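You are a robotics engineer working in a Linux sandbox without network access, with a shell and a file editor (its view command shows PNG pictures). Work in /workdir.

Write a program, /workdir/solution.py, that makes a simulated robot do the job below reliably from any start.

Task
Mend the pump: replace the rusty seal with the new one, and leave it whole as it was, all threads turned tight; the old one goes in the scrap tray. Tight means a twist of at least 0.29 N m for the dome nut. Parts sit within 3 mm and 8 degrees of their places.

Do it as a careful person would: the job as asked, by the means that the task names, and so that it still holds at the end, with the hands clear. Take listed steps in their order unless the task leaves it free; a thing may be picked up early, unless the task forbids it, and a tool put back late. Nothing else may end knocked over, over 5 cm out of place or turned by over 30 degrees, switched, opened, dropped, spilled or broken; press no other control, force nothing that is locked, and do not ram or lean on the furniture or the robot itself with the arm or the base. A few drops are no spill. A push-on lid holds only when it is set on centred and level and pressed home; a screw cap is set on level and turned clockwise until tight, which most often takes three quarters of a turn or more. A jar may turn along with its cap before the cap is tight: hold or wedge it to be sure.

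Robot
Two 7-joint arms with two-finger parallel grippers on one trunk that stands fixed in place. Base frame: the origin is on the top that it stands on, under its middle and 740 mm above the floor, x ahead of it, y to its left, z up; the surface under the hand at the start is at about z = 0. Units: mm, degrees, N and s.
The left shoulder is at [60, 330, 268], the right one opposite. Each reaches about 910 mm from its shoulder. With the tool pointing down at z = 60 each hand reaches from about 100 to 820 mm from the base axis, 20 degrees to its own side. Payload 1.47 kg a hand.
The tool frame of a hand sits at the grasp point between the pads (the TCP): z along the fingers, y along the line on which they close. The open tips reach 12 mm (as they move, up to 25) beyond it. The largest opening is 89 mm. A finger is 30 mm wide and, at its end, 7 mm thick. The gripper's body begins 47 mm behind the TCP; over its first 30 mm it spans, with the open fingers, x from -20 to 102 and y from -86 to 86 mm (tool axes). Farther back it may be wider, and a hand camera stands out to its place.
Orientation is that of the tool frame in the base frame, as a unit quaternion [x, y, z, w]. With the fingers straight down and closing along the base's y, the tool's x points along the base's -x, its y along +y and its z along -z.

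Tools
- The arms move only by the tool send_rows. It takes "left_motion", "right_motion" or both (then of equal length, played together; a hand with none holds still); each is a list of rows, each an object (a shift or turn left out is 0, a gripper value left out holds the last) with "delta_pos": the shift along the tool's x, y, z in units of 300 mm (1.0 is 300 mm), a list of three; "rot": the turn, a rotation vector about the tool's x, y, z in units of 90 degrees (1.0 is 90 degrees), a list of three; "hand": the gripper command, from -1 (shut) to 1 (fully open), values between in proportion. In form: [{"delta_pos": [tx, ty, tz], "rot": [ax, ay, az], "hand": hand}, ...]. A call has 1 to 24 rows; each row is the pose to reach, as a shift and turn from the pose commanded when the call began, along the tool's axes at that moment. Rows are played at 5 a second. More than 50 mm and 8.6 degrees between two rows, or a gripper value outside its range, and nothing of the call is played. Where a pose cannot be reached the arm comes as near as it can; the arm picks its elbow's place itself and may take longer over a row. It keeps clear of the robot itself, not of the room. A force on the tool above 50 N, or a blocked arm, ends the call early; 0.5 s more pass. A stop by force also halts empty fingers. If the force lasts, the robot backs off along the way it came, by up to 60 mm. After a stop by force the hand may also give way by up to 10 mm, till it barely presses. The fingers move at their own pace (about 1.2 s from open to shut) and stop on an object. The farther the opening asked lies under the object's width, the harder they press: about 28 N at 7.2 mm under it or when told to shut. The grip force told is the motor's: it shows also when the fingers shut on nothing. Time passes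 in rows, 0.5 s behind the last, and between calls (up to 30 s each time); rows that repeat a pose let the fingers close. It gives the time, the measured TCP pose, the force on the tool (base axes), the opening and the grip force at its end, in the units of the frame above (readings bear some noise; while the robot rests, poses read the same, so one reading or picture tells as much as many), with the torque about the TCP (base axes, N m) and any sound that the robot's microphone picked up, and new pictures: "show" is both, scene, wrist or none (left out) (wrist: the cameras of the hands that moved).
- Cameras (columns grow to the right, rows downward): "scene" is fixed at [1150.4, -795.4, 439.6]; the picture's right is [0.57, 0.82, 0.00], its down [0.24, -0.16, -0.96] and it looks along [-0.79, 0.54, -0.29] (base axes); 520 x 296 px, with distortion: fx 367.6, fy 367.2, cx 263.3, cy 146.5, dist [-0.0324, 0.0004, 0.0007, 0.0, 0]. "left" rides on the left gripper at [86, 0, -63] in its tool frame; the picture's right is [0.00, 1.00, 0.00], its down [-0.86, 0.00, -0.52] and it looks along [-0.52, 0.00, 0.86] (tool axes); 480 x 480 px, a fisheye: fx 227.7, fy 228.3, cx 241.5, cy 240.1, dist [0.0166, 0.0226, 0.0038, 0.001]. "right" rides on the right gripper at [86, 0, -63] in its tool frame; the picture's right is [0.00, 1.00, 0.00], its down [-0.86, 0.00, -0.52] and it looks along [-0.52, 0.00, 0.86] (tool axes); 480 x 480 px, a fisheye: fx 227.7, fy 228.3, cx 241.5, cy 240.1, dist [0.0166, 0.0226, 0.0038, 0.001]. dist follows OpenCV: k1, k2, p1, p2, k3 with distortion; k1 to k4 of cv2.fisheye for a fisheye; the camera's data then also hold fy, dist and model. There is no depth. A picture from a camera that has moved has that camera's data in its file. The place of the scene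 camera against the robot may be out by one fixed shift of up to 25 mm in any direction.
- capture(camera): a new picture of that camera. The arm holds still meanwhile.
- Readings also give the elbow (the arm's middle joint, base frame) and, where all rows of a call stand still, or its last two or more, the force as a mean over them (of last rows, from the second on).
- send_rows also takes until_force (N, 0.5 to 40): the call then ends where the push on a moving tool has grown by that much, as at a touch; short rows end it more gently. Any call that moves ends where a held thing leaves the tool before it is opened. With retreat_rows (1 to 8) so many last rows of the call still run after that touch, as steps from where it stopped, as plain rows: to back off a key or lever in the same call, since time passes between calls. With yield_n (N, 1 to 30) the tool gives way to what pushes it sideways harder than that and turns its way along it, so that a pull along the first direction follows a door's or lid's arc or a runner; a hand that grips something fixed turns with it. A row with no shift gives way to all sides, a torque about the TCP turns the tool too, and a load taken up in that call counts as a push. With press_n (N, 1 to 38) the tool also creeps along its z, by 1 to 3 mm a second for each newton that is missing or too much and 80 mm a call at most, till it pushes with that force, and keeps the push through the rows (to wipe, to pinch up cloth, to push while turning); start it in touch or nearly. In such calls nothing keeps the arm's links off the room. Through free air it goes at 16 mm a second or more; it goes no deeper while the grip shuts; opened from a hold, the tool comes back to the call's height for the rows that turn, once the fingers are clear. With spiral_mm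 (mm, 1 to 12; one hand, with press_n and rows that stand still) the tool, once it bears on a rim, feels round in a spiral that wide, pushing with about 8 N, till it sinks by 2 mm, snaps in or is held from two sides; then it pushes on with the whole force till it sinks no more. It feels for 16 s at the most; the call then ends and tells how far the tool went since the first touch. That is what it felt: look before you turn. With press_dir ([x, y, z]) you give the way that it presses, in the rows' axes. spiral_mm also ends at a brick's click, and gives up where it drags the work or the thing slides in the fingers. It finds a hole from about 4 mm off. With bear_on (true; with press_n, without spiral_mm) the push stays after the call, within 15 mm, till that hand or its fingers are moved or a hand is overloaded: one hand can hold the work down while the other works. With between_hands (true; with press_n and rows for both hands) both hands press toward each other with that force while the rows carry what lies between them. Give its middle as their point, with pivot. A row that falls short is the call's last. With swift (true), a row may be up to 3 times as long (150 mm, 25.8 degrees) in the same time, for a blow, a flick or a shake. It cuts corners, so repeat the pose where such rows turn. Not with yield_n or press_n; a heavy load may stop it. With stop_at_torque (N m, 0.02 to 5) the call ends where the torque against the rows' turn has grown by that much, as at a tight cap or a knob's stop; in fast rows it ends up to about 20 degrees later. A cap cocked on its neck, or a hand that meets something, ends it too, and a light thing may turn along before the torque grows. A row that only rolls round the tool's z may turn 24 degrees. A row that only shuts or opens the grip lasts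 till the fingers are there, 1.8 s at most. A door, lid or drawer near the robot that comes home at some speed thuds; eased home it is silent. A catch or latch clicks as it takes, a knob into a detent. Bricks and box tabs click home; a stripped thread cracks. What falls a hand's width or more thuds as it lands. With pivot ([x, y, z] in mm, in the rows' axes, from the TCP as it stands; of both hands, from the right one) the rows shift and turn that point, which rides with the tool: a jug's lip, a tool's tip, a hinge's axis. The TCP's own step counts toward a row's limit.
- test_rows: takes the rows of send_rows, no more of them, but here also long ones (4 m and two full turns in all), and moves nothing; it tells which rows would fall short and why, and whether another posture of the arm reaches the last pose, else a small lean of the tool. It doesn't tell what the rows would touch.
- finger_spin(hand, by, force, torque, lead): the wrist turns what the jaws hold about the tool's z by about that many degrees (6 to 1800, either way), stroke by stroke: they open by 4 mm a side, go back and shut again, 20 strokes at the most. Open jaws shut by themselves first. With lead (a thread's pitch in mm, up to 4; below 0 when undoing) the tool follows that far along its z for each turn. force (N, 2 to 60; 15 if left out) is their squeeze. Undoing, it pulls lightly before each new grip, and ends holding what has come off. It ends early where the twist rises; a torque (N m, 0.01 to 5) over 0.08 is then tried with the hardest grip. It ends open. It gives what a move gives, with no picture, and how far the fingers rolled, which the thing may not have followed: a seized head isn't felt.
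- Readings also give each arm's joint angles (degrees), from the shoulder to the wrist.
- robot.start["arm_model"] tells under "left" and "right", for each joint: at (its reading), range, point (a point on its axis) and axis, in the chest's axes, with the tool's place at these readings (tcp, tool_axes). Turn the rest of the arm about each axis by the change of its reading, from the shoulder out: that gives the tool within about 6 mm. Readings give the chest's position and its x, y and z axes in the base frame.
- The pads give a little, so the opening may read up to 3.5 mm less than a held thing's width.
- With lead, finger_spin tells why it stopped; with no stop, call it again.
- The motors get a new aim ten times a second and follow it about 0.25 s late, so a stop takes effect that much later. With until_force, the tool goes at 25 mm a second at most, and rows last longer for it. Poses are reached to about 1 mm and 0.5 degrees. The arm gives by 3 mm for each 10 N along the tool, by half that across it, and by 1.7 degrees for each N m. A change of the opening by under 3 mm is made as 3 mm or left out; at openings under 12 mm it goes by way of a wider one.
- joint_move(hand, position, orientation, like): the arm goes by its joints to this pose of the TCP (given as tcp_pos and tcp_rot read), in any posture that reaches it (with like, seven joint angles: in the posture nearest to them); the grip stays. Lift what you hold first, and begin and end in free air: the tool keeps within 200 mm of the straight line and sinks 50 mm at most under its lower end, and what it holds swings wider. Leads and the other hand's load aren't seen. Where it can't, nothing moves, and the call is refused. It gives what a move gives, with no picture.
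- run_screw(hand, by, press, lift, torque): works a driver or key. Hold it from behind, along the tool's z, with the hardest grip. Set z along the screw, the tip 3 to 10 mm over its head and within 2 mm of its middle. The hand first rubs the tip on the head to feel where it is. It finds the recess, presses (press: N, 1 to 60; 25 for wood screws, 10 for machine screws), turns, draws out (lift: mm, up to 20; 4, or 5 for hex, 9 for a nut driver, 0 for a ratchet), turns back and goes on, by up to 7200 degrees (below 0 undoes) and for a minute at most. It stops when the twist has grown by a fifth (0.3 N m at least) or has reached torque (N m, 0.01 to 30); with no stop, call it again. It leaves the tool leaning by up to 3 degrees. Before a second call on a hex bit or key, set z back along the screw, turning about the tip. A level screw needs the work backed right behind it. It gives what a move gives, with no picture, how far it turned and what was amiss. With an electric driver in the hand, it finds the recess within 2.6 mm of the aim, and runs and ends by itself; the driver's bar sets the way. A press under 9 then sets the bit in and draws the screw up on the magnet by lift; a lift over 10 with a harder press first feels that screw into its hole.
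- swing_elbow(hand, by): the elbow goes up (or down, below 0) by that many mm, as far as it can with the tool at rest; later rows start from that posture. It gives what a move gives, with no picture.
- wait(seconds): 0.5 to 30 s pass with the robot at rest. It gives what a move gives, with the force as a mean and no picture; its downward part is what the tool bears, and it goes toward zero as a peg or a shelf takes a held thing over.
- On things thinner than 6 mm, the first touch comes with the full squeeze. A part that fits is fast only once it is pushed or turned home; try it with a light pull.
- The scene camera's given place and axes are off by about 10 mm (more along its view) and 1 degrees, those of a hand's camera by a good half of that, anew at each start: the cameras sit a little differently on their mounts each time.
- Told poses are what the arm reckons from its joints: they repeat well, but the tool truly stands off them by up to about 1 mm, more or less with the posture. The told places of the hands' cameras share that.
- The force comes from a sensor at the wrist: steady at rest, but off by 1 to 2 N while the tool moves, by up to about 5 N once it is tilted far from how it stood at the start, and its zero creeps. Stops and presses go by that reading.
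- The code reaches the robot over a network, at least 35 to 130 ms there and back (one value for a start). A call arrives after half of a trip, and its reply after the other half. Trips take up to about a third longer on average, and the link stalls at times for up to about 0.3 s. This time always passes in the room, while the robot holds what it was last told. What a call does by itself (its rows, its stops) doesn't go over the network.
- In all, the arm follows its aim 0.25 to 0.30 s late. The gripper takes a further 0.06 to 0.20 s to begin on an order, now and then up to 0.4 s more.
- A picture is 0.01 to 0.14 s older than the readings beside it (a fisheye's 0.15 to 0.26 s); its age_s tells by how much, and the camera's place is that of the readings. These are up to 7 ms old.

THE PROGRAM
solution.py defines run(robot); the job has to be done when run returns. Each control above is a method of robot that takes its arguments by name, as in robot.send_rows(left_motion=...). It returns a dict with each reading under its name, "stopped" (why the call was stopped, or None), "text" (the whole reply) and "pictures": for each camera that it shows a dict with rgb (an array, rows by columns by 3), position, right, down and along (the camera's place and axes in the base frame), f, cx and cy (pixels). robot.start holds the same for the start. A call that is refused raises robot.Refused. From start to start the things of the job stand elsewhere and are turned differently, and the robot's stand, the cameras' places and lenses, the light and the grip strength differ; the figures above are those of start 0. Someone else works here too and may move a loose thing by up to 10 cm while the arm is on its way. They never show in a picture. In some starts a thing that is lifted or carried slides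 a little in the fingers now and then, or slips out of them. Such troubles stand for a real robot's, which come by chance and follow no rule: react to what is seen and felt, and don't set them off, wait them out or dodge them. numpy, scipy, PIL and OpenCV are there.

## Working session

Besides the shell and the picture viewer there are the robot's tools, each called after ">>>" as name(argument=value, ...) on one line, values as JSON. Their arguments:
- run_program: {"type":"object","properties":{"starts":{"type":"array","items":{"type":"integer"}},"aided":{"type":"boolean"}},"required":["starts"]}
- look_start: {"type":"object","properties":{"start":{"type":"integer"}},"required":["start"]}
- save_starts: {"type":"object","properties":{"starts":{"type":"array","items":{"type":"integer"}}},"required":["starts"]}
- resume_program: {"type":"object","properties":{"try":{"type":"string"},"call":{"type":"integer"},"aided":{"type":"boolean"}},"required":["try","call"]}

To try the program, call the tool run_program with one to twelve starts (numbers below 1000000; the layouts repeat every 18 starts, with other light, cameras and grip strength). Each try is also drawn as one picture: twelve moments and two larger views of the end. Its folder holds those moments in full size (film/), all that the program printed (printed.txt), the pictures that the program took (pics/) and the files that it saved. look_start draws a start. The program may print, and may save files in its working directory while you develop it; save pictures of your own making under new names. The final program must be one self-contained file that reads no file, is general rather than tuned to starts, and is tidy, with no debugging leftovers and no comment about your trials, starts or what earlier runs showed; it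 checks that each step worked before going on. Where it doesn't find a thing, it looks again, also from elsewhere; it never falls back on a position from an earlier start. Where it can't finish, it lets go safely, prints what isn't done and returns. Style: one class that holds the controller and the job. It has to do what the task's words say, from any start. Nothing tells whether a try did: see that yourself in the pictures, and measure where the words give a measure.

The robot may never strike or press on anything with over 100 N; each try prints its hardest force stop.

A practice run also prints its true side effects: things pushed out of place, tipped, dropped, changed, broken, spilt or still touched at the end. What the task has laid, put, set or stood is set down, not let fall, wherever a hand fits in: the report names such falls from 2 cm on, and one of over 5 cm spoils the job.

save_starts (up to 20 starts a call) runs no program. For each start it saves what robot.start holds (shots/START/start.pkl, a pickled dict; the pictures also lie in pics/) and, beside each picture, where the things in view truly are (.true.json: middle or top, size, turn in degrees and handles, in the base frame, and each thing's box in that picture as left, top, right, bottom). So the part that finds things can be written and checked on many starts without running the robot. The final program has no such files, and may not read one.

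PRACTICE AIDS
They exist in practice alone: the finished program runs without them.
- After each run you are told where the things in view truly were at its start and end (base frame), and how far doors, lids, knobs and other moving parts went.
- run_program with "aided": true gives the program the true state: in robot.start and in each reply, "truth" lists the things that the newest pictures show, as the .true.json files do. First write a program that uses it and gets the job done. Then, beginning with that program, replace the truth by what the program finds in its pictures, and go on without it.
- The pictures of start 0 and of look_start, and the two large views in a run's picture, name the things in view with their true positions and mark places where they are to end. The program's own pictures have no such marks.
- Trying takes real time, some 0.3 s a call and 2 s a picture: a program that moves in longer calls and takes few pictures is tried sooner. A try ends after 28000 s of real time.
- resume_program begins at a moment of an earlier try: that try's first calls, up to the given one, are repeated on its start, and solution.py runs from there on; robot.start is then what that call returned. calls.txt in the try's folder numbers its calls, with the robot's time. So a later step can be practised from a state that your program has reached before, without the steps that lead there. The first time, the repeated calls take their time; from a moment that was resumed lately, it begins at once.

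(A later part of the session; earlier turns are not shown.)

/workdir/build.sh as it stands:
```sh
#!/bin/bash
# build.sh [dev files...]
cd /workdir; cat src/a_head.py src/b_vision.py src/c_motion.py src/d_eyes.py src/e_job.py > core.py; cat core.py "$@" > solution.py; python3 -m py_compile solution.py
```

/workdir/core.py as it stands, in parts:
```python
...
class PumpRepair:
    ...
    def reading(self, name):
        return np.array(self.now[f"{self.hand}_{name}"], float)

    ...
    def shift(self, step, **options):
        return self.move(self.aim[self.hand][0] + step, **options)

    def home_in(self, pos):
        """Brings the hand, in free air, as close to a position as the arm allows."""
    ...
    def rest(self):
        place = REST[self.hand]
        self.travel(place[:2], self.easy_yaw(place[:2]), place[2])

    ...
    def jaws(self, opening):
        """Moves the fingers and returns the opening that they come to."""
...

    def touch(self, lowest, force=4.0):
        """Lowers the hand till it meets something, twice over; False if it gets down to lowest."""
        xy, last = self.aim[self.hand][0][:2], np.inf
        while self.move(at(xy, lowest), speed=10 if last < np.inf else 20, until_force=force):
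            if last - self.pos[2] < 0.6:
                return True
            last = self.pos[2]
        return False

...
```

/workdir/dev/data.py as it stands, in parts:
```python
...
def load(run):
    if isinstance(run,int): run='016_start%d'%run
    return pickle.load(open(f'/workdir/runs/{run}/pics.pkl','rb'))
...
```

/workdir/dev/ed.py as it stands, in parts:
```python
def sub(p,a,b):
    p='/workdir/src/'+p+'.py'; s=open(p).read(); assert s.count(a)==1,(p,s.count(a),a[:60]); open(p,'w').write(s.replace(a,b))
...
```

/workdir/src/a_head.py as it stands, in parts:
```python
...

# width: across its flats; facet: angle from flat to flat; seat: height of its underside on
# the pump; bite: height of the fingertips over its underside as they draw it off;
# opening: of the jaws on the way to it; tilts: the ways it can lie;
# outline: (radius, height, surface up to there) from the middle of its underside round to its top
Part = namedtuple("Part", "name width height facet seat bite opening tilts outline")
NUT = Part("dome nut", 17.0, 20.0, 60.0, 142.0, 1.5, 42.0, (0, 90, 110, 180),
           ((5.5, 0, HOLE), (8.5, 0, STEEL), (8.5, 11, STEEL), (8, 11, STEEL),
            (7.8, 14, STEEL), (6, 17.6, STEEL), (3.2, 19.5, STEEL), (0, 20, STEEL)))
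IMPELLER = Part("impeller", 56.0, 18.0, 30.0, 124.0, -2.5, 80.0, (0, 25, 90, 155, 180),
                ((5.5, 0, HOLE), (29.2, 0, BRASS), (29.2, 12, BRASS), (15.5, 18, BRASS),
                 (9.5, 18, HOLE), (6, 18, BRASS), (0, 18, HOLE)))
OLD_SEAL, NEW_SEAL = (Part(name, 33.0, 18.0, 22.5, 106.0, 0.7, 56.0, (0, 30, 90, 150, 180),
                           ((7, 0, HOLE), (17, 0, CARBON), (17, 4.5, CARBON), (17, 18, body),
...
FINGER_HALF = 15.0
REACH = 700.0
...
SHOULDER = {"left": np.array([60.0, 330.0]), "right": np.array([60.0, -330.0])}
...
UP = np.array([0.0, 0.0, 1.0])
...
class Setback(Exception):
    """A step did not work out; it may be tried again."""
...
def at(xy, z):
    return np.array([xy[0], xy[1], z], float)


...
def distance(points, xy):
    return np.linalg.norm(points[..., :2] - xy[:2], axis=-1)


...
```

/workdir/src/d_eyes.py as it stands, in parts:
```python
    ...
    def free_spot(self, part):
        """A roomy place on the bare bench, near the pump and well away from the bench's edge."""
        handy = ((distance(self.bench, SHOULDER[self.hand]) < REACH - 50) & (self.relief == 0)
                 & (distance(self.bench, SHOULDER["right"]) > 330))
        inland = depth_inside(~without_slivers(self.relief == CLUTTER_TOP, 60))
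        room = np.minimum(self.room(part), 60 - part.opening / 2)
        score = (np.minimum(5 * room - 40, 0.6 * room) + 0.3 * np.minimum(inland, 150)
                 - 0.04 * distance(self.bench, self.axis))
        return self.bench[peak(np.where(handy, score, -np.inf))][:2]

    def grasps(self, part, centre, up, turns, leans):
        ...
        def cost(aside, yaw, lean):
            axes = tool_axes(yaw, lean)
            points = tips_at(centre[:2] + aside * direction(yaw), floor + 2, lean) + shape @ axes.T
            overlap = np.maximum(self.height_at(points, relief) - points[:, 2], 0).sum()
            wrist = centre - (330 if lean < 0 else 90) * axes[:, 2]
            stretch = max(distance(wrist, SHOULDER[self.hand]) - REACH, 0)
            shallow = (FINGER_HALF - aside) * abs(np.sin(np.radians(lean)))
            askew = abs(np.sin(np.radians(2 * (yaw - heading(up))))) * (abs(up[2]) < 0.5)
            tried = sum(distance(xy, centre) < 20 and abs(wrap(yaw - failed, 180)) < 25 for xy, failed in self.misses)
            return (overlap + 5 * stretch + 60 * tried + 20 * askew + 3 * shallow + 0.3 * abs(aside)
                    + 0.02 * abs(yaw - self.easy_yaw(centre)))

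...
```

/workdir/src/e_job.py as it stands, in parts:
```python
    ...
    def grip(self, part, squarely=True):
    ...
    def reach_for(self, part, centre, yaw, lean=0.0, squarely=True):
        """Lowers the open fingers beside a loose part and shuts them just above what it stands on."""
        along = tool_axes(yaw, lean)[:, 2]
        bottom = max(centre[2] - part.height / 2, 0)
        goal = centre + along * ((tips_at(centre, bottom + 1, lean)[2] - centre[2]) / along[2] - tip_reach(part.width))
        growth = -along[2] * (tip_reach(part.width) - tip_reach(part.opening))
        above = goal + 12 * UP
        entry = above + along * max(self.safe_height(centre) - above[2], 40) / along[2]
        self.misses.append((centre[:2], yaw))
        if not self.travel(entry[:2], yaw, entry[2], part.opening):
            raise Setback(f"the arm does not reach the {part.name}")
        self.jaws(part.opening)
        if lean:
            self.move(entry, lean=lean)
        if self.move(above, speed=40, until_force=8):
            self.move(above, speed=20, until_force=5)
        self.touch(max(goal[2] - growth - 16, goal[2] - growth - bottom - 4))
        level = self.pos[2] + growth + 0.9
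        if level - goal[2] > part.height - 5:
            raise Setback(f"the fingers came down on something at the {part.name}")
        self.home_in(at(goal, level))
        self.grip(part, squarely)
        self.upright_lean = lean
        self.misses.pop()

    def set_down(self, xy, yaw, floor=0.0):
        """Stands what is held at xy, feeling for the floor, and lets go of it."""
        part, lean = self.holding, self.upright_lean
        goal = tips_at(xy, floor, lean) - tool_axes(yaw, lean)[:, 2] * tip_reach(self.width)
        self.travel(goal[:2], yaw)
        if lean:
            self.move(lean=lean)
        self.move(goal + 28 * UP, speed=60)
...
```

```bash
cd /workdir && grep -v '#  test' runs/031_start4/trace.txt | grep -n -A22 'reach dome nut' | sed 's/send_r //' | cut -c1-130 | head -150; cat runs/031_start4/printed.txt | cut -c1-170 | head -70
```

```text
276:# reach dome nut [ 590.  -509.5   10. ] 111 -25.0
277-259 1020.1 r [600.8, -535.8, 81.1] y111 F [0.3, -0.6, -0.3] Tz 0.01 w 42.3 e5/453 l-0 
278-260 1021.1 r [600.8, -535.7, 81.2] y111 F [0.4, -0.5, -0.3] Tz 0.01 w 42.3 e4/453 l-0 
279-261 1022.5 r [600.4, -535.3, 81.4] y111 F [0.3, -0.8, 0.6] Tz 0.0 w 42.3 e-37/409 l-25 
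280-262 1025.2 r [593.2, -518.2, 41.6] y111 F [-0.1, -0.8, 0.3] Tz -0.02 w 42.3 e-26/407 l-25 
281-263 1026.9 r [593.2, -518.1, 28.0] y111 F [-0.4, -0.8, 1.1] Tz -0.01 w 42.3 e-25/401 l-25 U
282-264 1028.2 r [593.6, -518.1, 28.0] y111 F [-0.4, -0.9, 1.1] Tz 0.0 w 42.3 e-26/401 l-25 U
283-265 1029.1 r [593.2, -518.6, 29.8] y111 F [0.0, -0.7, 0.5] Tz -0.01 w 42.3 e-26/402 l-25 
284-266 1030.1 r [593.5, -518.1, 29.9] y111 F [-0.2, -0.9, 0.5] Tz -0.02 w 42.3 e-27/404 l-25 
285-267 1031.7 r [593.5, -518.2, 29.8] y111 F [-0.1, -0.9, 0.5] Tz -0.01 w 16.8 e-27/404 l-25 
286-# w 16.8 [ 593.5 -518.2   29.8]
287-268 1034.3 r [604.1, -545.8, 93.9] y111 F [0.0, -0.7, 0.1] Tz -0.01 w 16.8 e-47/408 l-25 
288-269 1035.7 r [603.4, -545.5, 94.8] y111 F [0.2, -0.7, -0.3] Tz 0.01 w 16.8 e-4/458 l0 
289-270 1036.9 r [583.3, -527.8, 100.0] y124 F [0.4, -0.8, -0.4] Tz 0.01 w 16.8 e-15/480 l0 
290-271 1039.2 r [583.9, -527.9, 100.2] y125 F [1.3, 1.1, 2.0] Tz -0.16 w 16.8 e74/403 l60 
291-# DROP dome nut [ 583.9 -527.9  100.2]
292-272 1041.0 r [583.9, -527.9, 100.1] y125 F [1.4, 1.2, 2.3] Tz -0.18 w 27.1 e74/403 l60 
293-273 1043.6 wait r [583.9, -527.9, 100.1] y125 F [1.3, 1.4, 2.3] Tz -0.18 w 27.1 e74/403 l60 
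294-# STEP stand_ready dome nut
295-274 1045.2 r [583.9, -527.9, 170.4] y124 F [1.3, 1.4, 2.3] Tz -0.18 w 27.1 e56/430 l60 
296-275 1047.4 r [584.2, -527.0, 171.0] y124 F [0.5, -0.4, -0.3] Tz 0.01 w 27.1 e-17/490 l0 
297-276 1050.5 r [583.9, -528.0, 80.1] y64 F [0.3, -0.6, 0.0] Tz 0.01 w 88.8 e33/436 l-0 
298-277 1051.5 r [583.9, -528.2, 80.2] y64 F [0.3, -0.6, 0.1] Tz 0.01 w 88.8 e33/436 l0 
--
306:# reach dome nut [ 549.9 -468.5    8.5] 315 35.0
307-288 1072.3 r [580.1, -499.4, 82.3] y315 F [0.2, -0.4, -0.4] Tz 0.01 w 42.1 e-67/505 l0 
308-289 1073.3 r [579.8, -499.4, 82.2] y315 F [0.3, -0.6, -0.2] Tz 0.01 w 42.1 e-67/505 l0 
309-290 1074.9 r [580.8, -498.8, 82.8] y315 F [-0.3, -0.6, 1.1] Tz -0.05 w 42.1 e-66/393 l35 
310-291 1077.8 r [559.5, -479.6, 42.5] y315 F [-0.4, -0.6, 0.6] Tz -0.04 w 42.1 e-54/408 l35 
311-292 1079.7 r [560.1, -479.7, 28.4] y315 F [-0.7, -0.9, 1.4] Tz -0.03 w 42.1 e-54/402 l35 U
312-293 1080.8 r [560.3, -479.3, 28.4] y315 F [-0.8, -0.4, 1.5] Tz -0.02 w 42.1 e-54/402 l35 U
313-294 1081.8 r [560.2, -479.5, 30.4] y315 F [-0.5, -0.7, 0.6] Tz -0.07 w 42.3 e-54/403 l35 
314-295 1082.8 r [560.2, -479.5, 30.2] y315 F [-0.4, -0.4, 0.5] Tz -0.05 w 42.3 e-54/403 l35 
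315-296 1084.0 r [560.9, -478.5, 30.0] y315 F [-0.5, -0.7, 0.4] Tz -0.05 w 42.1 e-54/404 l35 
316-297 1084.9 r [561.1, -479.7, 30.9] y315 F [-0.2, -0.6, 0.6] Tz -0.03 w 42.3 e-55/402 l35 
317-298 1085.9 r [561.1, -479.5, 31.1] y315 F [-0.3, -0.5, 0.6] Tz -0.04 w 0.0 e-54/403 l35 
318-299 1087.5 r [561.1, -479.5, 31.1] y315 F [-0.2, -0.3, 0.5] Tz -0.03 w 42.1 e-54/403 l35 
319-300 1089.1 r [560.6, -479.5, 100.6] y315 F [-0.2, -0.3, -0.2] Tz -0.03 w 42.1 e-65/431 l35 
320-301 1090.7 r [560.1, -479.3, 99.7] y315 F [0.5, -0.5, -0.2] Tz 0.01 w 42.1 e-84/525 l-0 
321-302 1091.5 r [560.0, -479.7, 79.6] y315 F [0.2, -0.4, -0.5] Tz 0.01 w 42.1 e-77/519 l-0 
322-303 1095.0 r [317.8, -177.0, 230.1] y346 F [0.3, -0.1, -0.1] Tz 0.01 w 88.8 e-310/540 l0 
323-304 1096.0 r [318.1, -177.1, 230.0] y346 F [0.3, -0.1, -0.1] Tz 0.01 w 88.8 e-310/540 l0 
324-306 1100.5 r [318.2, -175.6, 279.8] y256 F [0.1, -0.5, 0.1] Tz 0.01 w 88.8 e-299/534 l0 
325-307 1101.5 r [318.2, -175.6, 279.7] y256 F [0.2, -0.4, 0.1] Tz 0.02 w 88.8 e-299/534 l0 
326-309 1105.9 r [318.4, -176.9, 230.2] y166 F [0.5, -0.4, 0.0] Tz 0.01 w 88.8 e-267/520 l-0 
327-310 1106.9 r [318.5, -176.8, 230.3] y166 F [0.5, -0.3, 0.0] Tz 0.01 w 88.8 e-267/520 l-0 
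328-312 1111.4 r [317.5, -175.7, 280.3] y76 F [0.4, -0.5, -0.2] Tz 0.01 w 88.8 e-216/479 l0 
--
339:# reach dome nut [ 544.6 -470.2   10.5] 285 35.0
340-327 1140.1 r [555.4, -511.0, 83.4] y285 F [0.5, -0.5, -0.1] Tz 0.01 w 42.1 e-213/501 l-0 
341-328 1141.1 r [555.2, -510.7, 83.3] y285 F [0.2, -0.5, 0.0] Tz 0.02 w 42.1 e-213/502 l-0 
342-329 1142.7 r [554.8, -510.0, 83.7] y285 F [0.5, -0.4, 0.9] Tz 0.04 w 42.1 e-247/419 l35 
343-330 1145.6 r [548.0, -483.7, 43.1] y285 F [0.1, -0.5, 1.0] Tz 0.02 w 42.1 e-248/414 l35 
344-331 1147.4 r [548.3, -484.0, 29.1] y285 F [0.2, -0.5, 1.5] Tz 0.02 w 42.1 e-247/407 l35 U
345-332 1148.6 r [548.3, -484.1, 29.1] y285 F [0.2, -0.8, 1.2] Tz 0.03 w 42.1 e-247/407 l35 U
346-333 1149.6 r [548.2, -483.2, 30.7] y285 F [-0.1, -0.6, 0.5] Tz -0.01 w 42.1 e-247/406 l36 
347-334 1150.5 r [548.1, -483.8, 30.7] y285 F [0.0, -0.8, 0.6] Tz 0.0 w 42.1 e-247/408 l35 
348-335 1152.3 r [548.3, -483.7, 30.8] y285 F [0.3, -0.8, 0.9] Tz 0.03 w 0.0 e-247/408 l35 
349-336 1153.9 r [548.3, -483.7, 30.8] y285 F [0.2, -0.7, 0.8] Tz 0.02 w 42.1 e-247/408 l35 
350-337 1155.7 r [547.9, -483.0, 101.4] y285 F [0.2, -0.9, 0.8] Tz 0.01 w 42.1 e-247/439 l35 
351-338 1157.2 r [547.2, -483.4, 101.7] y285 F [0.4, -0.6, -0.4] Tz 0.01 w 42.1 e-203/518 l-0 
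352-339 1158.0 r [548.3, -483.4, 80.3] y285 F [0.2, -0.5, -0.1] Tz 0.02 w 42.1 e-203/510 l-0 
353-340 1161.6 r [316.9, -176.7, 229.7] y346 F [0.6, -0.8, 0.0] Tz 0.02 w 88.8 e-247/501 l-0 
354-341 1162.6 r [317.1, -176.8, 229.6] y346 F [0.4, -0.7, 0.1] Tz 0.01 w 88.8 e-247/501 l-0 
355-343 1167.1 r [318.3, -176.2, 279.5] y256 F [0.3, -0.8, -0.3] Tz 0.01 w 88.8 e-180/448 l-0 
356-344 1168.1 r [318.3, -176.2, 279.4] y256 F [0.4, -0.9, -0.4] Tz 0.02 w 88.8 e-180/448 l-0 
357-346 1172.5 r [317.9, -176.5, 230.3] y166 F [0.4, -0.8, 0.0] Tz 0.02 w 88.8 e-128/380 l-0 
358-347 1173.5 r [317.9, -176.3, 230.4] y166 F [0.5, -0.5, 0.0] Tz 0.01 w 88.8 e-128/380 l-0 
359-349 1178.0 r [317.9, -176.3, 280.1] y75 F [0.4, -0.8, -0.2] Tz 0.01 w 88.8 e-123/396 l0 
360-350 1179.0 r [317.9, -176.4, 280.1] y76 F [0.2, -0.8, -0.2] Tz 0.01 w 88.8 e-123/396 l0 
361-352 1183.4 r [400.1, -79.9, 329.7] y166 F [0.5, -0.8, 0.1] Tz 0.01 w 88.8 e-129/511 l-0 
--
370:# reach dome nut [ 531.8 -461.8   10.5] 215 -25.0
371-364 1208.6 r [554.8, -445.1, 82.1] y216 F [0.1, -0.6, 0.0] Tz 0.01 w 42.1 e-22/504 l0 
372-365 1209.6 r [554.8, -445.2, 82.1] y216 F [0.1, -0.6, 0.0] Tz 0.01 w 42.1 e-22/504 l0 
373-366 1211.0 r [554.6, -445.2, 82.5] y216 F [-0.2, -0.3, 0.3] Tz 0.01 w 42.1 e38/444 l-25 
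374-367 1213.8 r [539.7, -456.1, 42.6] y216 F [-0.3, -0.5, 0.0] Tz 0.01 w 42.1 e42/437 l-25 
375-368 1215.3 r [539.2, -456.0, 31.4] y216 F [-0.4, 0.0, 1.0] Tz 0.01 w 42.1 e45/432 l-25 U
376-369 1216.4 r [539.3, -456.4, 31.5] y216 F [-0.2, -0.3, 1.8] Tz 0.0 w 42.1 e45/432 l-25 U
377-370 1217.4 r [539.1, -456.1, 33.5] y216 F [-0.3, -0.1, -0.1] Tz 0.03 w 42.1 e45/433 l-25 
378-371 1218.4 r [540.1, -456.5, 33.3] y216 F [-0.6, -0.2, 0.0] Tz 0.03 w 42.1 e45/433 l-25 
379-372 1219.3 r [539.2, -456.2, 33.5] y216 F [-0.2, -0.2, -0.1] Tz 0.01 w 42.1 e45/433 l-25 
380-373 1225.1 r [539.8, -456.3, 34.2] y216 F [-0.5, -0.7, 2.5] Tz 0.04 w 23.7 e44/434 l-25 
381-# w 23.7 [ 539.8 -456.3   34.2]
382-# set_down dome nut [ 584. -528.] 225 -25.0
383-374 1227.8 r [563.1, -439.4, 97.1] y216 F [-0.4, -0.4, -1.8] Tz 0.01 w 23.7 e36/447 l-25 
384-375 1229.2 r [562.2, -439.2, 96.8] y215 F [0.3, -0.8, -1.9] Tz 0.01 w 23.7 e-25/507 l-0 
385-376 1231.2 r [590.8, -520.1, 78.5] y225 F [0.3, -0.5, -1.9] Tz 0.01 w 23.7 e-11/472 l0 
386-377 1232.6 r [590.6, -521.2, 79.4] y225 F [-0.2, -0.4, -1.5] Tz 0.01 w 23.7 e37/419 l-25 
387-378 1234.0 r [590.3, -521.0, 55.7] y225 F [-0.3, -0.3, -1.7] Tz 0.02 w 23.7 e42/409 l-25 
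388-379 1236.1 r [590.7, -520.8, 34.0] y225 F [-0.8, 0.0, 0.1] Tz 0.03 w 23.7 e46/399 l-25 U
389-380 1237.2 r [591.4, -520.8, 34.2] y225 F [-0.4, -0.2, 0.2] Tz 0.02 w 23.7 e46/398 l-25 U
390-381 1238.0 r [590.9, -520.1, 34.6] y225 F [-0.1, 0.1, -1.5] Tz 0.02 w 23.7 e46/398 l-25 
391-382 1239.4 r [591.3, -520.0, 34.8] y225 F [-0.4, -0.5, -0.1] Tz 0.01 w 37.5 e47/398 l-25 
392-383 1241.0 r [590.7, -520.2, 69.9] y225 F [-0.6, -0.3, -0.2] Tz 0.02 w 37.5 e41/413 l-25 
--
401:# reach dome nut [ 585.1 -514.3    8.5] 130 -25.0
402-393 1264.1 r [603.7, -536.5, 81.3] y130 F [0.0, -0.7, -0.1] Tz 0.01 w 42.3 e32/425 l-0 
403-394 1265.1 r [603.6, -536.4, 81.2] y130 F [-0.1, -0.8, -0.1] Tz 0.0 w 42.3 e32/425 l-0 
404-395 1266.7 r [603.4, -536.3, 81.8] y130 F [-0.3, -1.2, 0.0] Tz -0.06 w 42.3 e-8/354 l-25 
405-396 1269.5 r [593.3, -524.1, 49.4] y130 F [-0.2, -0.6, 1.8] Tz -0.07 w 42.3 e11/350 l-25 U
406-397 1270.5 r [593.0, -524.6, 49.2] y130 F [-0.3, -1.2, 1.2] Tz -0.04 w 42.3 e10/350 l-25 U
407-398 1271.7 r [593.9, -524.8, 48.6] y130 F [-0.2, -1.0, 0.4] Tz -0.04 w 42.3 e10/349 l-25 U
408-399 1272.9 r [593.6, -525.5, 48.1] y130 F [-0.3, -1.0, 0.7] Tz -0.04 w 42.3 e9/349 l-25 U
409-400 1274.3 r [608.9, -542.5, 101.0] y130 F [-0.6, -0.9, 0.4] Tz -0.06 w 42.3 e-4/316 l-24  right hand out of reach, approached
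410-401 1275.8 r [608.7, -542.4, 100.4] y130 F [0.0, -0.5, -0.6] Tz 0.01 w 42.3 e80/298 l-0 
411-402 1277.6 swing_ r [608.6, -542.7, 101.7] y130 F [-0.1, -1.0, 0.0] Tz 0.01 w 42.3 e-44/480 l-0 
412-403 1278.7 r [592.9, -526.1, 78.4] y130 F [-0.1, -0.8, 0.0] Tz 0.01 w 42.3 e-28/479 l-0 
413-404 1282.5 r [591.8, -522.0, 80.7] y55 F [0.1, -0.8, -0.1] Tz 0.01 w 88.8 e15/454 l0 
414-405 1283.5 r [591.8, -521.8, 80.7] y55 F [0.2, -0.8, -0.1] Tz 0.01 w 88.8 e14/454 l0 
415-407 1288.0 r [592.0, -521.9, 79.9] y145 F [-0.1, -0.7, -0.3] Tz 0.0 w 88.8 e-18/476 l-0 
416-408 1289.0 r [591.9, -521.8, 79.7] y145 F [0.0, -0.7, -0.4] Tz 0.01 w 88.8 e-17/476 l-0 
417-# locate dome nut right [ 591.  -522.     8.5] [ 0.6 -0.8  0. ] 8.1 ([592.0, -523.0, 9.0], 45.0, 90)
418:# reach dome nut [ 591.  -522.     8.5] 40 0.0
419-410 1298.1 r [591.3, -522.5, 79.9] y40 F [0.1, -0.6, -0.5] Tz 0.01 w 42.3 e28/440 l-0 
420-411 1299.1 r [591.2, -522.4, 79.8] y40 F [0.0, -0.6, -0.5] Tz 0.01 w 42.3 e28/440 l-0 
421-412 1301.8 r [590.6, -522.2, 38.3] y40 F [0.0, -0.8, -0.1] Tz 0.01 w 42.3 e34/425 l-0 
422-413 1303.3 r [591.1, -522.6, 27.3] y40 F [0.3, -0.9, 0.0] Tz 0.01 w 42.3 e37/419 l-0 U
423-414 1304.5 r [591.1, -522.1, 27.3] y40 F [0.4, -0.6, 0.5] Tz 0.0 w 42.3 e37/419 l-0 U
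424-415 1305.5 r [590.9, -522.0, 29.5] y40 F [-0.3, -0.8, -0.6] Tz 0.01 w 42.3 e38/419 l0 
425-416 1311.3 r [590.9, -521.9, 29.4] y40 F [-0.1, -0.8, -0.7] Tz 0.01 w 23.7 e38/419 l0 
426-# w 23.7 [ 590.9 -521.9   29.4]
427-# set_down dome nut [ 584. -528.] 10 0.0
428-417 1313.6 r [591.1, -521.5, 80.0] y40 F [0.1, -0.8, -2.1] Tz 0.0 w 23.7 e30/439 l0 
429-418 1315.6 r [584.2, -528.7, 80.1] y10 F [0.0, -0.7, -2.1] Tz 0.01 w 23.7 e38/429 l0 
430-419 1317.0 r [584.2, -528.0, 53.6] y10 F [0.4, -1.4, 0.8] Tz -0.03 w 23.7 e42/419 l-0 
431-420 1319.0 r [584.2, -527.9, 31.3] y10 F [0.2, -1.3, 0.7] Tz -0.04 w 23.9 e47/408 l-0 U
432-421 1320.2 r [584.4, -527.6, 31.5] y10 F [0.3, -1.1, 0.6] Tz -0.03 w 23.9 e47/408 l0 U
433-422 1321.0 r [584.1, -528.8, 32.9] y10 F [0.3, -1.8, 1.3] Tz -0.02 w 23.9 e48/408 l-0 
434-423 1322.3 r [584.0, -528.4, 31.5] y10 F [0.0, -0.6, -0.2] Tz 0.01 w 38.0 e50/407 l-0 
435-424 1323.9 r [583.7, -527.6, 67.3] y10 F [-0.3, -0.6, -0.5] Tz 0.0 w 38.0 e45/422 l-0 
436-425 1324.7 r [584.5, -527.3, 79.1] y10 F [0.4, -0.6, -0.2] Tz 0.01 w 38.0 e41/426 l0 
437-426 1327.3 r [584.1, -528.5, 80.1] y54 F [0.1, -0.8, -0.2] Tz 0.0 w 88.8 e24/445 l0 
438-427 1328.3 r [584.1, -528.4, 80.0] y54 F [0.1, -0.7, -0.2] Tz 0.01 w 88.8 e24/445 l0 
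439-429 1332.7 r [584.1, -526.8, 79.6] y144 F [-0.1, -0.7, 0.1] Tz 0.01 w 88.8 e-14/475 l-0 
440-430 1333.7 r [584.0, -527.0, 79.6] y144 F [0.0, -0.7, 0.0] Tz 0.01 w 88.8 e-14/475 l-0 
--
442:# reach dome nut [ 584.3 -522.7    6.7] 100 -25.0
443-432 1340.3 r [589.7, -551.9, 82.3] y100 F [0.2, -0.7, 0.0] Tz 0.0 w 41.6 e1/455 l-0 
444-433 1341.3 r [589.6, -551.7, 82.1] y100 F [0.1, -0.7, -0.1] Tz 0.0 w 41.6 e1/455 l-0 
445-434 1342.8 r [589.6, -551.9, 82.2] y100 F [0.0, -1.3, 0.1] Tz -0.01 w 41.6 e-19/401 l-25 
446-435 1345.6 r [585.8, -533.9, 41.5] y100 F [0.2, -1.2, 0.3] Tz 0.01 w 41.6 e-4/392 l-25 
447-436 1347.4 r [586.5, -534.1, 28.1] y100 F [-0.4, -0.8, 1.3] Tz 0.0 w 41.6 e-3/385 l-25 U
448-437 1348.5 r [586.5, -534.0, 28.1] y100 F [-0.4, -0.9, 1.1] Tz 0.0 w 41.6 e-2/385 l-25 U
449-438 1349.5 r [585.6, -532.8, 30.1] y100 F [0.0, -1.0, 0.3] Tz 0.0 w 41.6 e-2/387 l-25 
450-439 1350.5 r [586.7, -533.2, 30.0] y100 F [-0.1, -1.1, 0.2] Tz -0.01 w 41.6 e-2/386 l-25 
451-440 1351.5 r [585.5, -533.9, 31.0] y100 F [0.1, -0.9, 0.3] Tz 0.0 w 41.6 e-2/387 l-25 
452-441 1352.5 r [586.4, -533.1, 29.7] y100 F [0.0, -1.0, 0.6] Tz -0.01 w 41.6 e-2/386 l-25 
453-442 1354.3 r [586.4, -533.2, 29.7] y100 F [-0.1, -0.8, 0.7] Tz -0.02 w 19.6 e-2/386 l-25 
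454-# w 19.6 [ 586.4 -533.2   29.7]
0 t480 axis [ 317.2 -175.8] yaw 44.9 ([318.0, -177.0, 76.0], 135.0, 0) seal [270.  12.] tray [ 463.5 -406.5]
7 t494 locate new seal right [273.5   6.5  21. ] [0. 0. 1.] 11.7 ([274.0, 6.0, 21.0], 98.0, 0)
7 t494 reach new seal [273.5   6.5  21. ] 188 0.0
14 t517 w 32.9 [273.7   6.8  37.3]
14 t517 set_down new seal [ 674. -540.] 111 0.0
31 t552 locate new seal right [ 673.5 -540.5    7. ] [0. 0. 1.] 12.6 ([674.0, -542.0, 9.0], 21.0, 0)
31 t552 reach new seal [ 673.5 -540.5    9. ] 61 -25.0
40 t576 w 33.6 [ 668.8 -549.1   29.5]
44 t586 DROP new seal [ 639.7 -560.   100.9]
46 t587 STEP stand_ready new seal
60 t612 locate new seal right [ 628.4 -523.2    9. ] [ 0.  0. -1.] 7.2 ([652.0, -577.0, 92.0], 34.0, 90)
60 t612 reach new seal [ 637.7 -519.6    9. ] 21 -25.0
72 t642 w 33.1 [ 628.9 -522.6   29.1]
72 t642 set_down new seal [ 674. -540.] 111 50.0
90 t674 locate new seal right [ 672.  -534.5   15. ] [ 0.3 -0.9  0. ] 8.2 ([673.0, -537.0, 17.0], 21.0, 90)
90 t674 reach new seal [ 672.  -534.5   15. ] 112 0.0
98 t694 w 32.9 [ 671.9 -534.4   26.6]
98 t694 set_down new seal [ 674. -540.] 53 0.0
113 t717 locate new seal right [ 673.5 -543.    17. ] [-0.5 -0.9  0. ] 8.2 ([673.0, -544.0, 17.0], -37.0, 90)
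113 t717 reach new seal [ 678.5 -534.3   17. ] 60 -25.0
123 t742 w 32.9 [ 674.  -543.    29.4]
123 t742 set_down new seal [ 674. -540.] 111 50.0
141 t773 locate new seal right [ 671.5 -530.     7. ] [0. 0. 1.] 11.9 ([672.0, -531.0, 9.0], 15.0, 0)
147 t791 locate new seal right [ 671.5 -531.     9. ] [0. 0. 1.] 12.4 ([672.0, -531.0, 9.0], 15.0, 0)
147 t791 reach new seal [ 671.5 -531.     9. ] 72 -25.0
158 t815 w 33.1 [ 668.6 -540.3   29.9]
162 t824 DROP new seal [ 640.  -560.1  149.7]
   ! 163 heard: thud
164 t826 STEP stand_ready new seal
172 t842 locate new seal right [ 617.5 -538.6    9. ] [ 0.  0. -1.] 5.6 ([618.0, -540.0, 9.0], 37.0, 180)
172 t842 reach new seal [ 614.2 -529.2    9. ] 109 -25.0
183 t866 w 34.0 [ 616.8 -537.4   29.7]
183 t866 set_down new seal [ 674. -540.] 111 50.0
201 t895 locate new seal right [ 668.5 -538.    17. ] [ 0.3 -0.9  0. ] 7.9 ([669.0, -540.0, 17.0], 20.0, 90)
201 t895 reach new seal [ 668.5 -538.    17. ] 111 0.0
211 t918 w 32.4 [ 668.3 -537.8   24.9]
211 t918 set_down new seal [ 674. -540.] 52 0.0
226 t940 locate new seal right [ 673.  -540.5   15. ] [-0.6 -0.8  0. ] 7.4 ([673.0, -542.0, 16.0], -37.0, 90)
226 t940 reach new seal [ 679.4 -532.8   15. ] 50 -25.0
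234 t964 w 32.9 [ 673.1 -540.1   29.9]
234 t964 set_down new seal [ 674. -540.] 111 50.0
252 t995 locate new seal right [ 669.  -530.5    7. ] [0. 0. 1.] 11.9 ([670.0, -532.0, 9.0], 34.0, 0)
258 t1013 locate dome nut right [ 590.  -509.5   10. ] [0. 0. 1.] 2.6 ([590.0, -511.0, 10.0], -2.0, 0)
258 t1013 reach dome nut [ 590.  -509.5   10. ] 111 -25.0
267 t1032 w 16.8 [ 593.5 -518.2   29.8]
271 t1039 DROP dome nut [ 583.9 -527.9  100.2]
273 t1041 STEP stand_ready dome nut
287 t1065 locate dome nut right [ 542.9 -461.4    8.5] [ 0.2 -1.   0. ] 5.6 ([544.0, -462.0, 9.0], 12.0, 90)
287 t1065 reach dome nut [ 549.9 -468.5    8.5] 315 35.0
Setback: the jaws shut to 0 mm, not on the dome nut
326 t1134 locate dome nut right [ 542.  -460.5   10.5] [ 0.3 -0.9  0. ] 6.3 ([542.0, -461.0, 9.0], 18.0, 90)
326 t1134 reach dome nut [ 544.6 -470.2   10.5] 285 35.0
Setback: the jaws shut to 0 mm, not on the dome nut
363 t1201 locate dome nut right [ 540.  -456.    10.5] [ 0.2 -1.   0. ] 6.3 ([540.0, -457.0, 9.0], 16.0, 90)
363 t1201 reach dome nut [ 531.8 -461.8   10.5] 215 -25.0
373 t1225 w 23.7 [ 539.8 -456.3   34.2]
373 t1225 set_down dome nut [ 584. -528.] 225 -25.0
392 t1258 locate dome nut right [ 591.5 -522.     8.5] [ 0.6 -0.8  0. ] 8.6 ([592.0, -523.0, 9.0], 45.0, 90)
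392 t1258 reach dome nut [ 585.1 -514.3    8.5] 130 -25.0
Setback: the fingers came down on something at the dome nut
   ! 400 right hand out of reach, approached as far as the arm can: row 4 (row 4: joint 1 at its end (1 is at the shoul
409 t1289 locate dome nut right [ 591.  -522.     8.5] [ 0.6 -0.8  0. ] 8.1 ([592.0, -523.0, 9.0], 45.0, 90)
409 t1289 reach dome nut [ 591.  -522.     8.5] 40 0.0
416 t1311 w 23.7 [ 590.9 -521.9   29.4]
416 t1311 set_down dome nut [ 584. -528.] 10 0.0
431 t1334 locate dome nut right [ 586.  -532.5    6.7] [ 0.2 -0.9 -0.3] 6.2 ([586.0, -533.0, 9.0], 43.0, 111)
431 t1334 reach dome nut [ 584.3 -522.7    6.7] 100 -25.0
442 t1354 w 19.6 [ 586.4 -533.2   29.7]
442 t1354 set_down dome nut [ 584. -528.] 109 50.0
461 t1384 locate dome nut right [ 583. -515.   10.] [0. 0. 1.] 5.8 ([584.0, -517.0, 10.0], -43.0, 0)
```

```bash
cd /workdir && cat dev/scen.py dev/s4.py; grep -v '#  test' runs/026_start13/trace.txt | grep -A7 '# set_down' | sed 's/send_r //' | cut -c1-110
```

```text
ATTEMPTS=5
class Restored(Logged):
    def restore(s,run):
        P=pickle.load(open(f'/workdir/runs/{run}/pics.pkl','rb'))
        keep=s.robot.start; st=dict(keep); st['pictures']=P[0]['pictures']; s.robot.start=st
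        V=lambda ps:[make_view(p['pictures']['right'],*s.camera.get('right',())) for p in ps]
        s.hand='right'; s.look_round_pump=lambda:V(P[1:5]); s.look_over_bench=lambda:V(P[5:7])
        s.get_bearings(); del s.look_round_pump,s.look_over_bench; s.robot.start=keep
        s.robot.pics=P[:7]
    def drop(s,part,xy,z=0.,yaw=None,lean=0.):
        try: s.travel(xy,yaw,z)
        except Setback: s.say('REAL SLIP',s.pos); return
        if lean: s.move(lean=lean)
        s.say('DROP',part.name,s.pos); s.shift(0.,opening=part.width+10,settle=3); s.holding=None; s.lies_at[part]=s.pos[:2]
        s.robot.wait(seconds=2)
class Scenario(Restored):
    def main(s):
        s.restore('026_start4'); s.lies_at[NUT]=np.array([600.,-517.]); s.lies_at[IMPELLER]=np.array([697.,-446.]); s.axis=np.array([318.1,-176.3])
        s.hand='left'; s.use('right')
        for part,drops in ((NEW_SEAL,((100,65),(150,65))),(NUT,((100,60),(80,30))),(IMPELLER,((170,65),))):
            for z,lean in drops:
                c=s.stand_ready(part); _,yaw,_,_=s.best_grasp(part,c,leans=[BACK_LEAN]); s.reach_for(part,c,yaw,BACK_LEAN,squarely=False)
                xy=np.array([640.,-560.]) if part is NEW_SEAL else s.free_spot(part); s.drop(part,xy,z,s.middle_yaw(xy)-35,lean)
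                if not s.persist(s.stand_ready,part): return
# set_down dome nut [ 680. -494.] 155 0.0
59 282.6 r [353.5, -212.8, 199.8] y332 F [0.1, 0.1, -0.2] Tz -0.02 w 16.8 e-315 l0 
60 288.1 r [589.3, -414.3, 112.8] y204 F [-0.1, 0.0, -0.4] Tz -0.02 w 16.8 e-26 l0 
61 291.4 r [680.5, -492.8, 79.2] y156 F [0.0, 0.1, -0.2] Tz -0.01 w 16.8 e21 l0 
62 292.9 r [680.6, -493.0, 52.4] y156 F [0.0, 0.0, -0.1] Tz -0.02 w 16.8 e24 l0 
63 295.3 r [680.9, -493.2, 25.6] y156 F [0.2, -0.5, 0.7] Tz 0.0 w 16.8 e28 l0 U
64 296.5 r [680.8, -492.9, 25.6] y156 F [-0.1, -0.1, 0.6] Tz -0.02 w 16.8 e28 l0 U
65 297.4 r [680.8, -493.0, 26.5] y156 F [0.2, 0.1, -0.2] Tz -0.02 w 16.8 e27 l0 
--
# set_down impeller [ 566. -590.] 103 0.0
111 363.6 r [528.2, -523.6, 99.7] y113 F [0.1, 0.2, -1.6] Tz -0.01 w 56.2 e-33 l0 
112 366.1 r [564.7, -590.0, 79.1] y103 F [0.3, 0.1, -1.5] Tz -0.01 w 56.2 e-16 l0 
113 367.6 r [565.2, -590.1, 49.5] y103 F [0.2, 0.0, -1.6] Tz -0.01 w 56.2 e-7 l0 
114 370.0 r [565.3, -590.7, 22.3] y103 F [0.4, 0.0, 0.4] Tz -0.03 w 56.2 e-4 l0 U
115 371.3 r [565.3, -590.6, 22.3] y103 F [0.4, -0.1, 0.7] Tz 0.0 w 56.2 e-4 l0 U
116 372.2 r [564.8, -590.2, 22.3] y103 F [0.2, -0.1, -1.4] Tz 0.0 w 56.2 e-4 l0 
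117 374.1 r [564.9, -590.2, 22.5] y103 F [0.3, 0.0, 0.3] Tz -0.01 w 69.4 e-4 l0 
--
# set_down rusty seal [ 501.5 -446.5] 135 0.0
178 459.7 r [501.7, -446.5, 79.5] y135 F [0.3, -0.1, -0.1] Tz 0.0 w 32.8 e-53 l-0 
179 461.2 r [501.2, -446.4, 56.8] y135 F [0.3, -0.2, 0.0] Tz -0.01 w 32.8 e-40 l-0 
180 463.6 r [501.2, -446.3, 30.6] y135 F [0.1, -0.1, 0.9] Tz 0.0 w 32.8 e-26 l-0 U
181 464.8 r [501.6, -446.8, 30.8] y135 F [0.4, -0.2, 0.7] Tz 0.0 w 32.8 e-28 l-0 U
182 465.6 r [500.9, -446.4, 31.6] y135 F [0.4, -0.2, -0.1] Tz 0.0 w 32.8 e-30 l0 
183 467.1 r [501.0, -446.3, 31.6] y135 F [0.4, -0.1, 0.1] Tz 0.0 w 47.2 e-30 l0 
184 468.8 r [500.5, -446.3, 65.9] y135 F [0.4, -0.3, 0.1] Tz 0.0 w 47.2 e-51 l0 
--
# set_down new seal [ 560. -696.] 94 0.0
218 533.3 r [361.6, -50.8, 140.0] y173 F [0.2, -0.1, -0.5] Tz 0.0 w 32.8 e-133 l-0 
219 538.8 r [444.5, -318.8, 149.2] y138 F [0.3, 0.1, -0.3] Tz 0.0 w 32.8 e-67 l-0 
220 544.3 r [557.5, -685.9, 79.6] y95 F [0.3, -0.1, -0.3] Tz 0.01 w 32.8 e-21 l-0 
221 545.8 r [560.4, -695.7, 78.8] y94 F [0.3, 0.0, -0.1] Tz 0.0 w 32.8 e-25 l-0 
222 547.2 r [560.5, -695.3, 50.9] y94 F [0.2, -0.2, -0.2] Tz 0.0 w 32.8 e-23 l-0 
223 549.6 r [561.0, -696.0, 26.4] y94 F [0.2, -0.6, 0.5] Tz 0.0 w 32.8 e-23 l-0 U
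224 550.9 r [560.6, -695.9, 26.3] y94 F [0.3, -0.1, 0.8] Tz 0.0 w 32.8 e-23 l0 U
```

```bash
cd /workdir && python3 - <<'EOF'
from dev.ed import *
sub('a_head','''# width: across its flats; facet: angle from flat to flat; seat: height of its underside on
# the pump; bite: height of the fingertips over its underside as they draw it off;
''','''# width: across its flats; facet: angle from flat to flat; seat: height of its underside on
# the pump; bite: height of the fingertips over its underside as they draw it off;
''')
sub('a_head','"name width height facet seat bite opening tilts outline"','"name width height weight facet seat bite opening tilts outline"')
sub('a_head','Part("dome nut", 17.0, 20.0, 60.0,','Part("dome nut", 17.0, 20.0, 0.3, 60.0,')
sub('a_head','Part("impeller", 56.0, 18.0, 30.0,','Part("impeller", 56.0, 18.0, 1.7, 30.0,')
sub('a_head','Part(name, 33.0, 18.0, 22.5,','Part(name, 33.0, 18.0, 0.3, 22.5,')
sub('d_eyes','shallow = (FINGER_HALF - aside) * abs(np.sin(np.radians(lean)))','shallow = (FINGER_HALF + np.sign(lean) * aside) * abs(np.sin(np.radians(lean)))')
sub('d_eyes','''        handy = ((distance(self.bench, SHOULDER[self.hand]) < REACH - 50) & (self.relief == 0)
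                 & (distance(self.bench, SHOULDER["right"]) > 330))
''','''        stretch = distance(self.bench, SHOULDER[self.hand])
        handy = (stretch < REACH - 50) & (self.relief == 0) & (distance(self.bench, SHOULDER["right"]) > 330)
''')
sub('d_eyes','''                 - 0.04 * distance(self.bench, self.axis))''','''                 - 0.04 * distance(self.bench, self.axis) - 0.08 * np.maximum(stretch - 560, 0))''')
sub('e_job','''        self.home_in(at(goal, level))
        self.grip(part, squarely)
        self.upright_lean = lean
        self.misses.pop()
''','''        self.home_in(at(goal, level))
        unladen = self.load()
        self.grip(part, squarely)
        self.upright_lean = lean
        if not squarely:
            self.shift(15 * UP, speed=25)
            if self.load() - unladen > part.weight + 0.8:
                self.shift(-15 * UP, speed=25)
                self.jaws(part.opening)
                raise Setback(f"something else came up with the {part.name}")
        self.misses.pop()
''')
sub('c_motion','''    def touch(self, lowest, force=4.0):''','''    def load(self):
        """The downward force on the hand at rest."""
        self.shift(0.0, settle=4)
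        return -self.reading("force")[2]

    def touch(self, lowest, force=4.0):''')
EOF
cat dev/ed.py; ./build.sh dev/log.py && echo ok
```

```text
def sub(p,a,b):
    p='/workdir/src/'+p+'.py'; s=open(p).read(); assert s.count(a)==1,(p,s.count(a),a[:60]); open(p,'w').write(s.replace(a,b))
def cut(p,a,b,new):
    p='/workdir/src/'+p+'.py'; s=open(p).read(); i=s.index(a); j=s.index(b,i) if b else len(s); open(p,'w').write(s[:i]+new+s[j:])
ok
```

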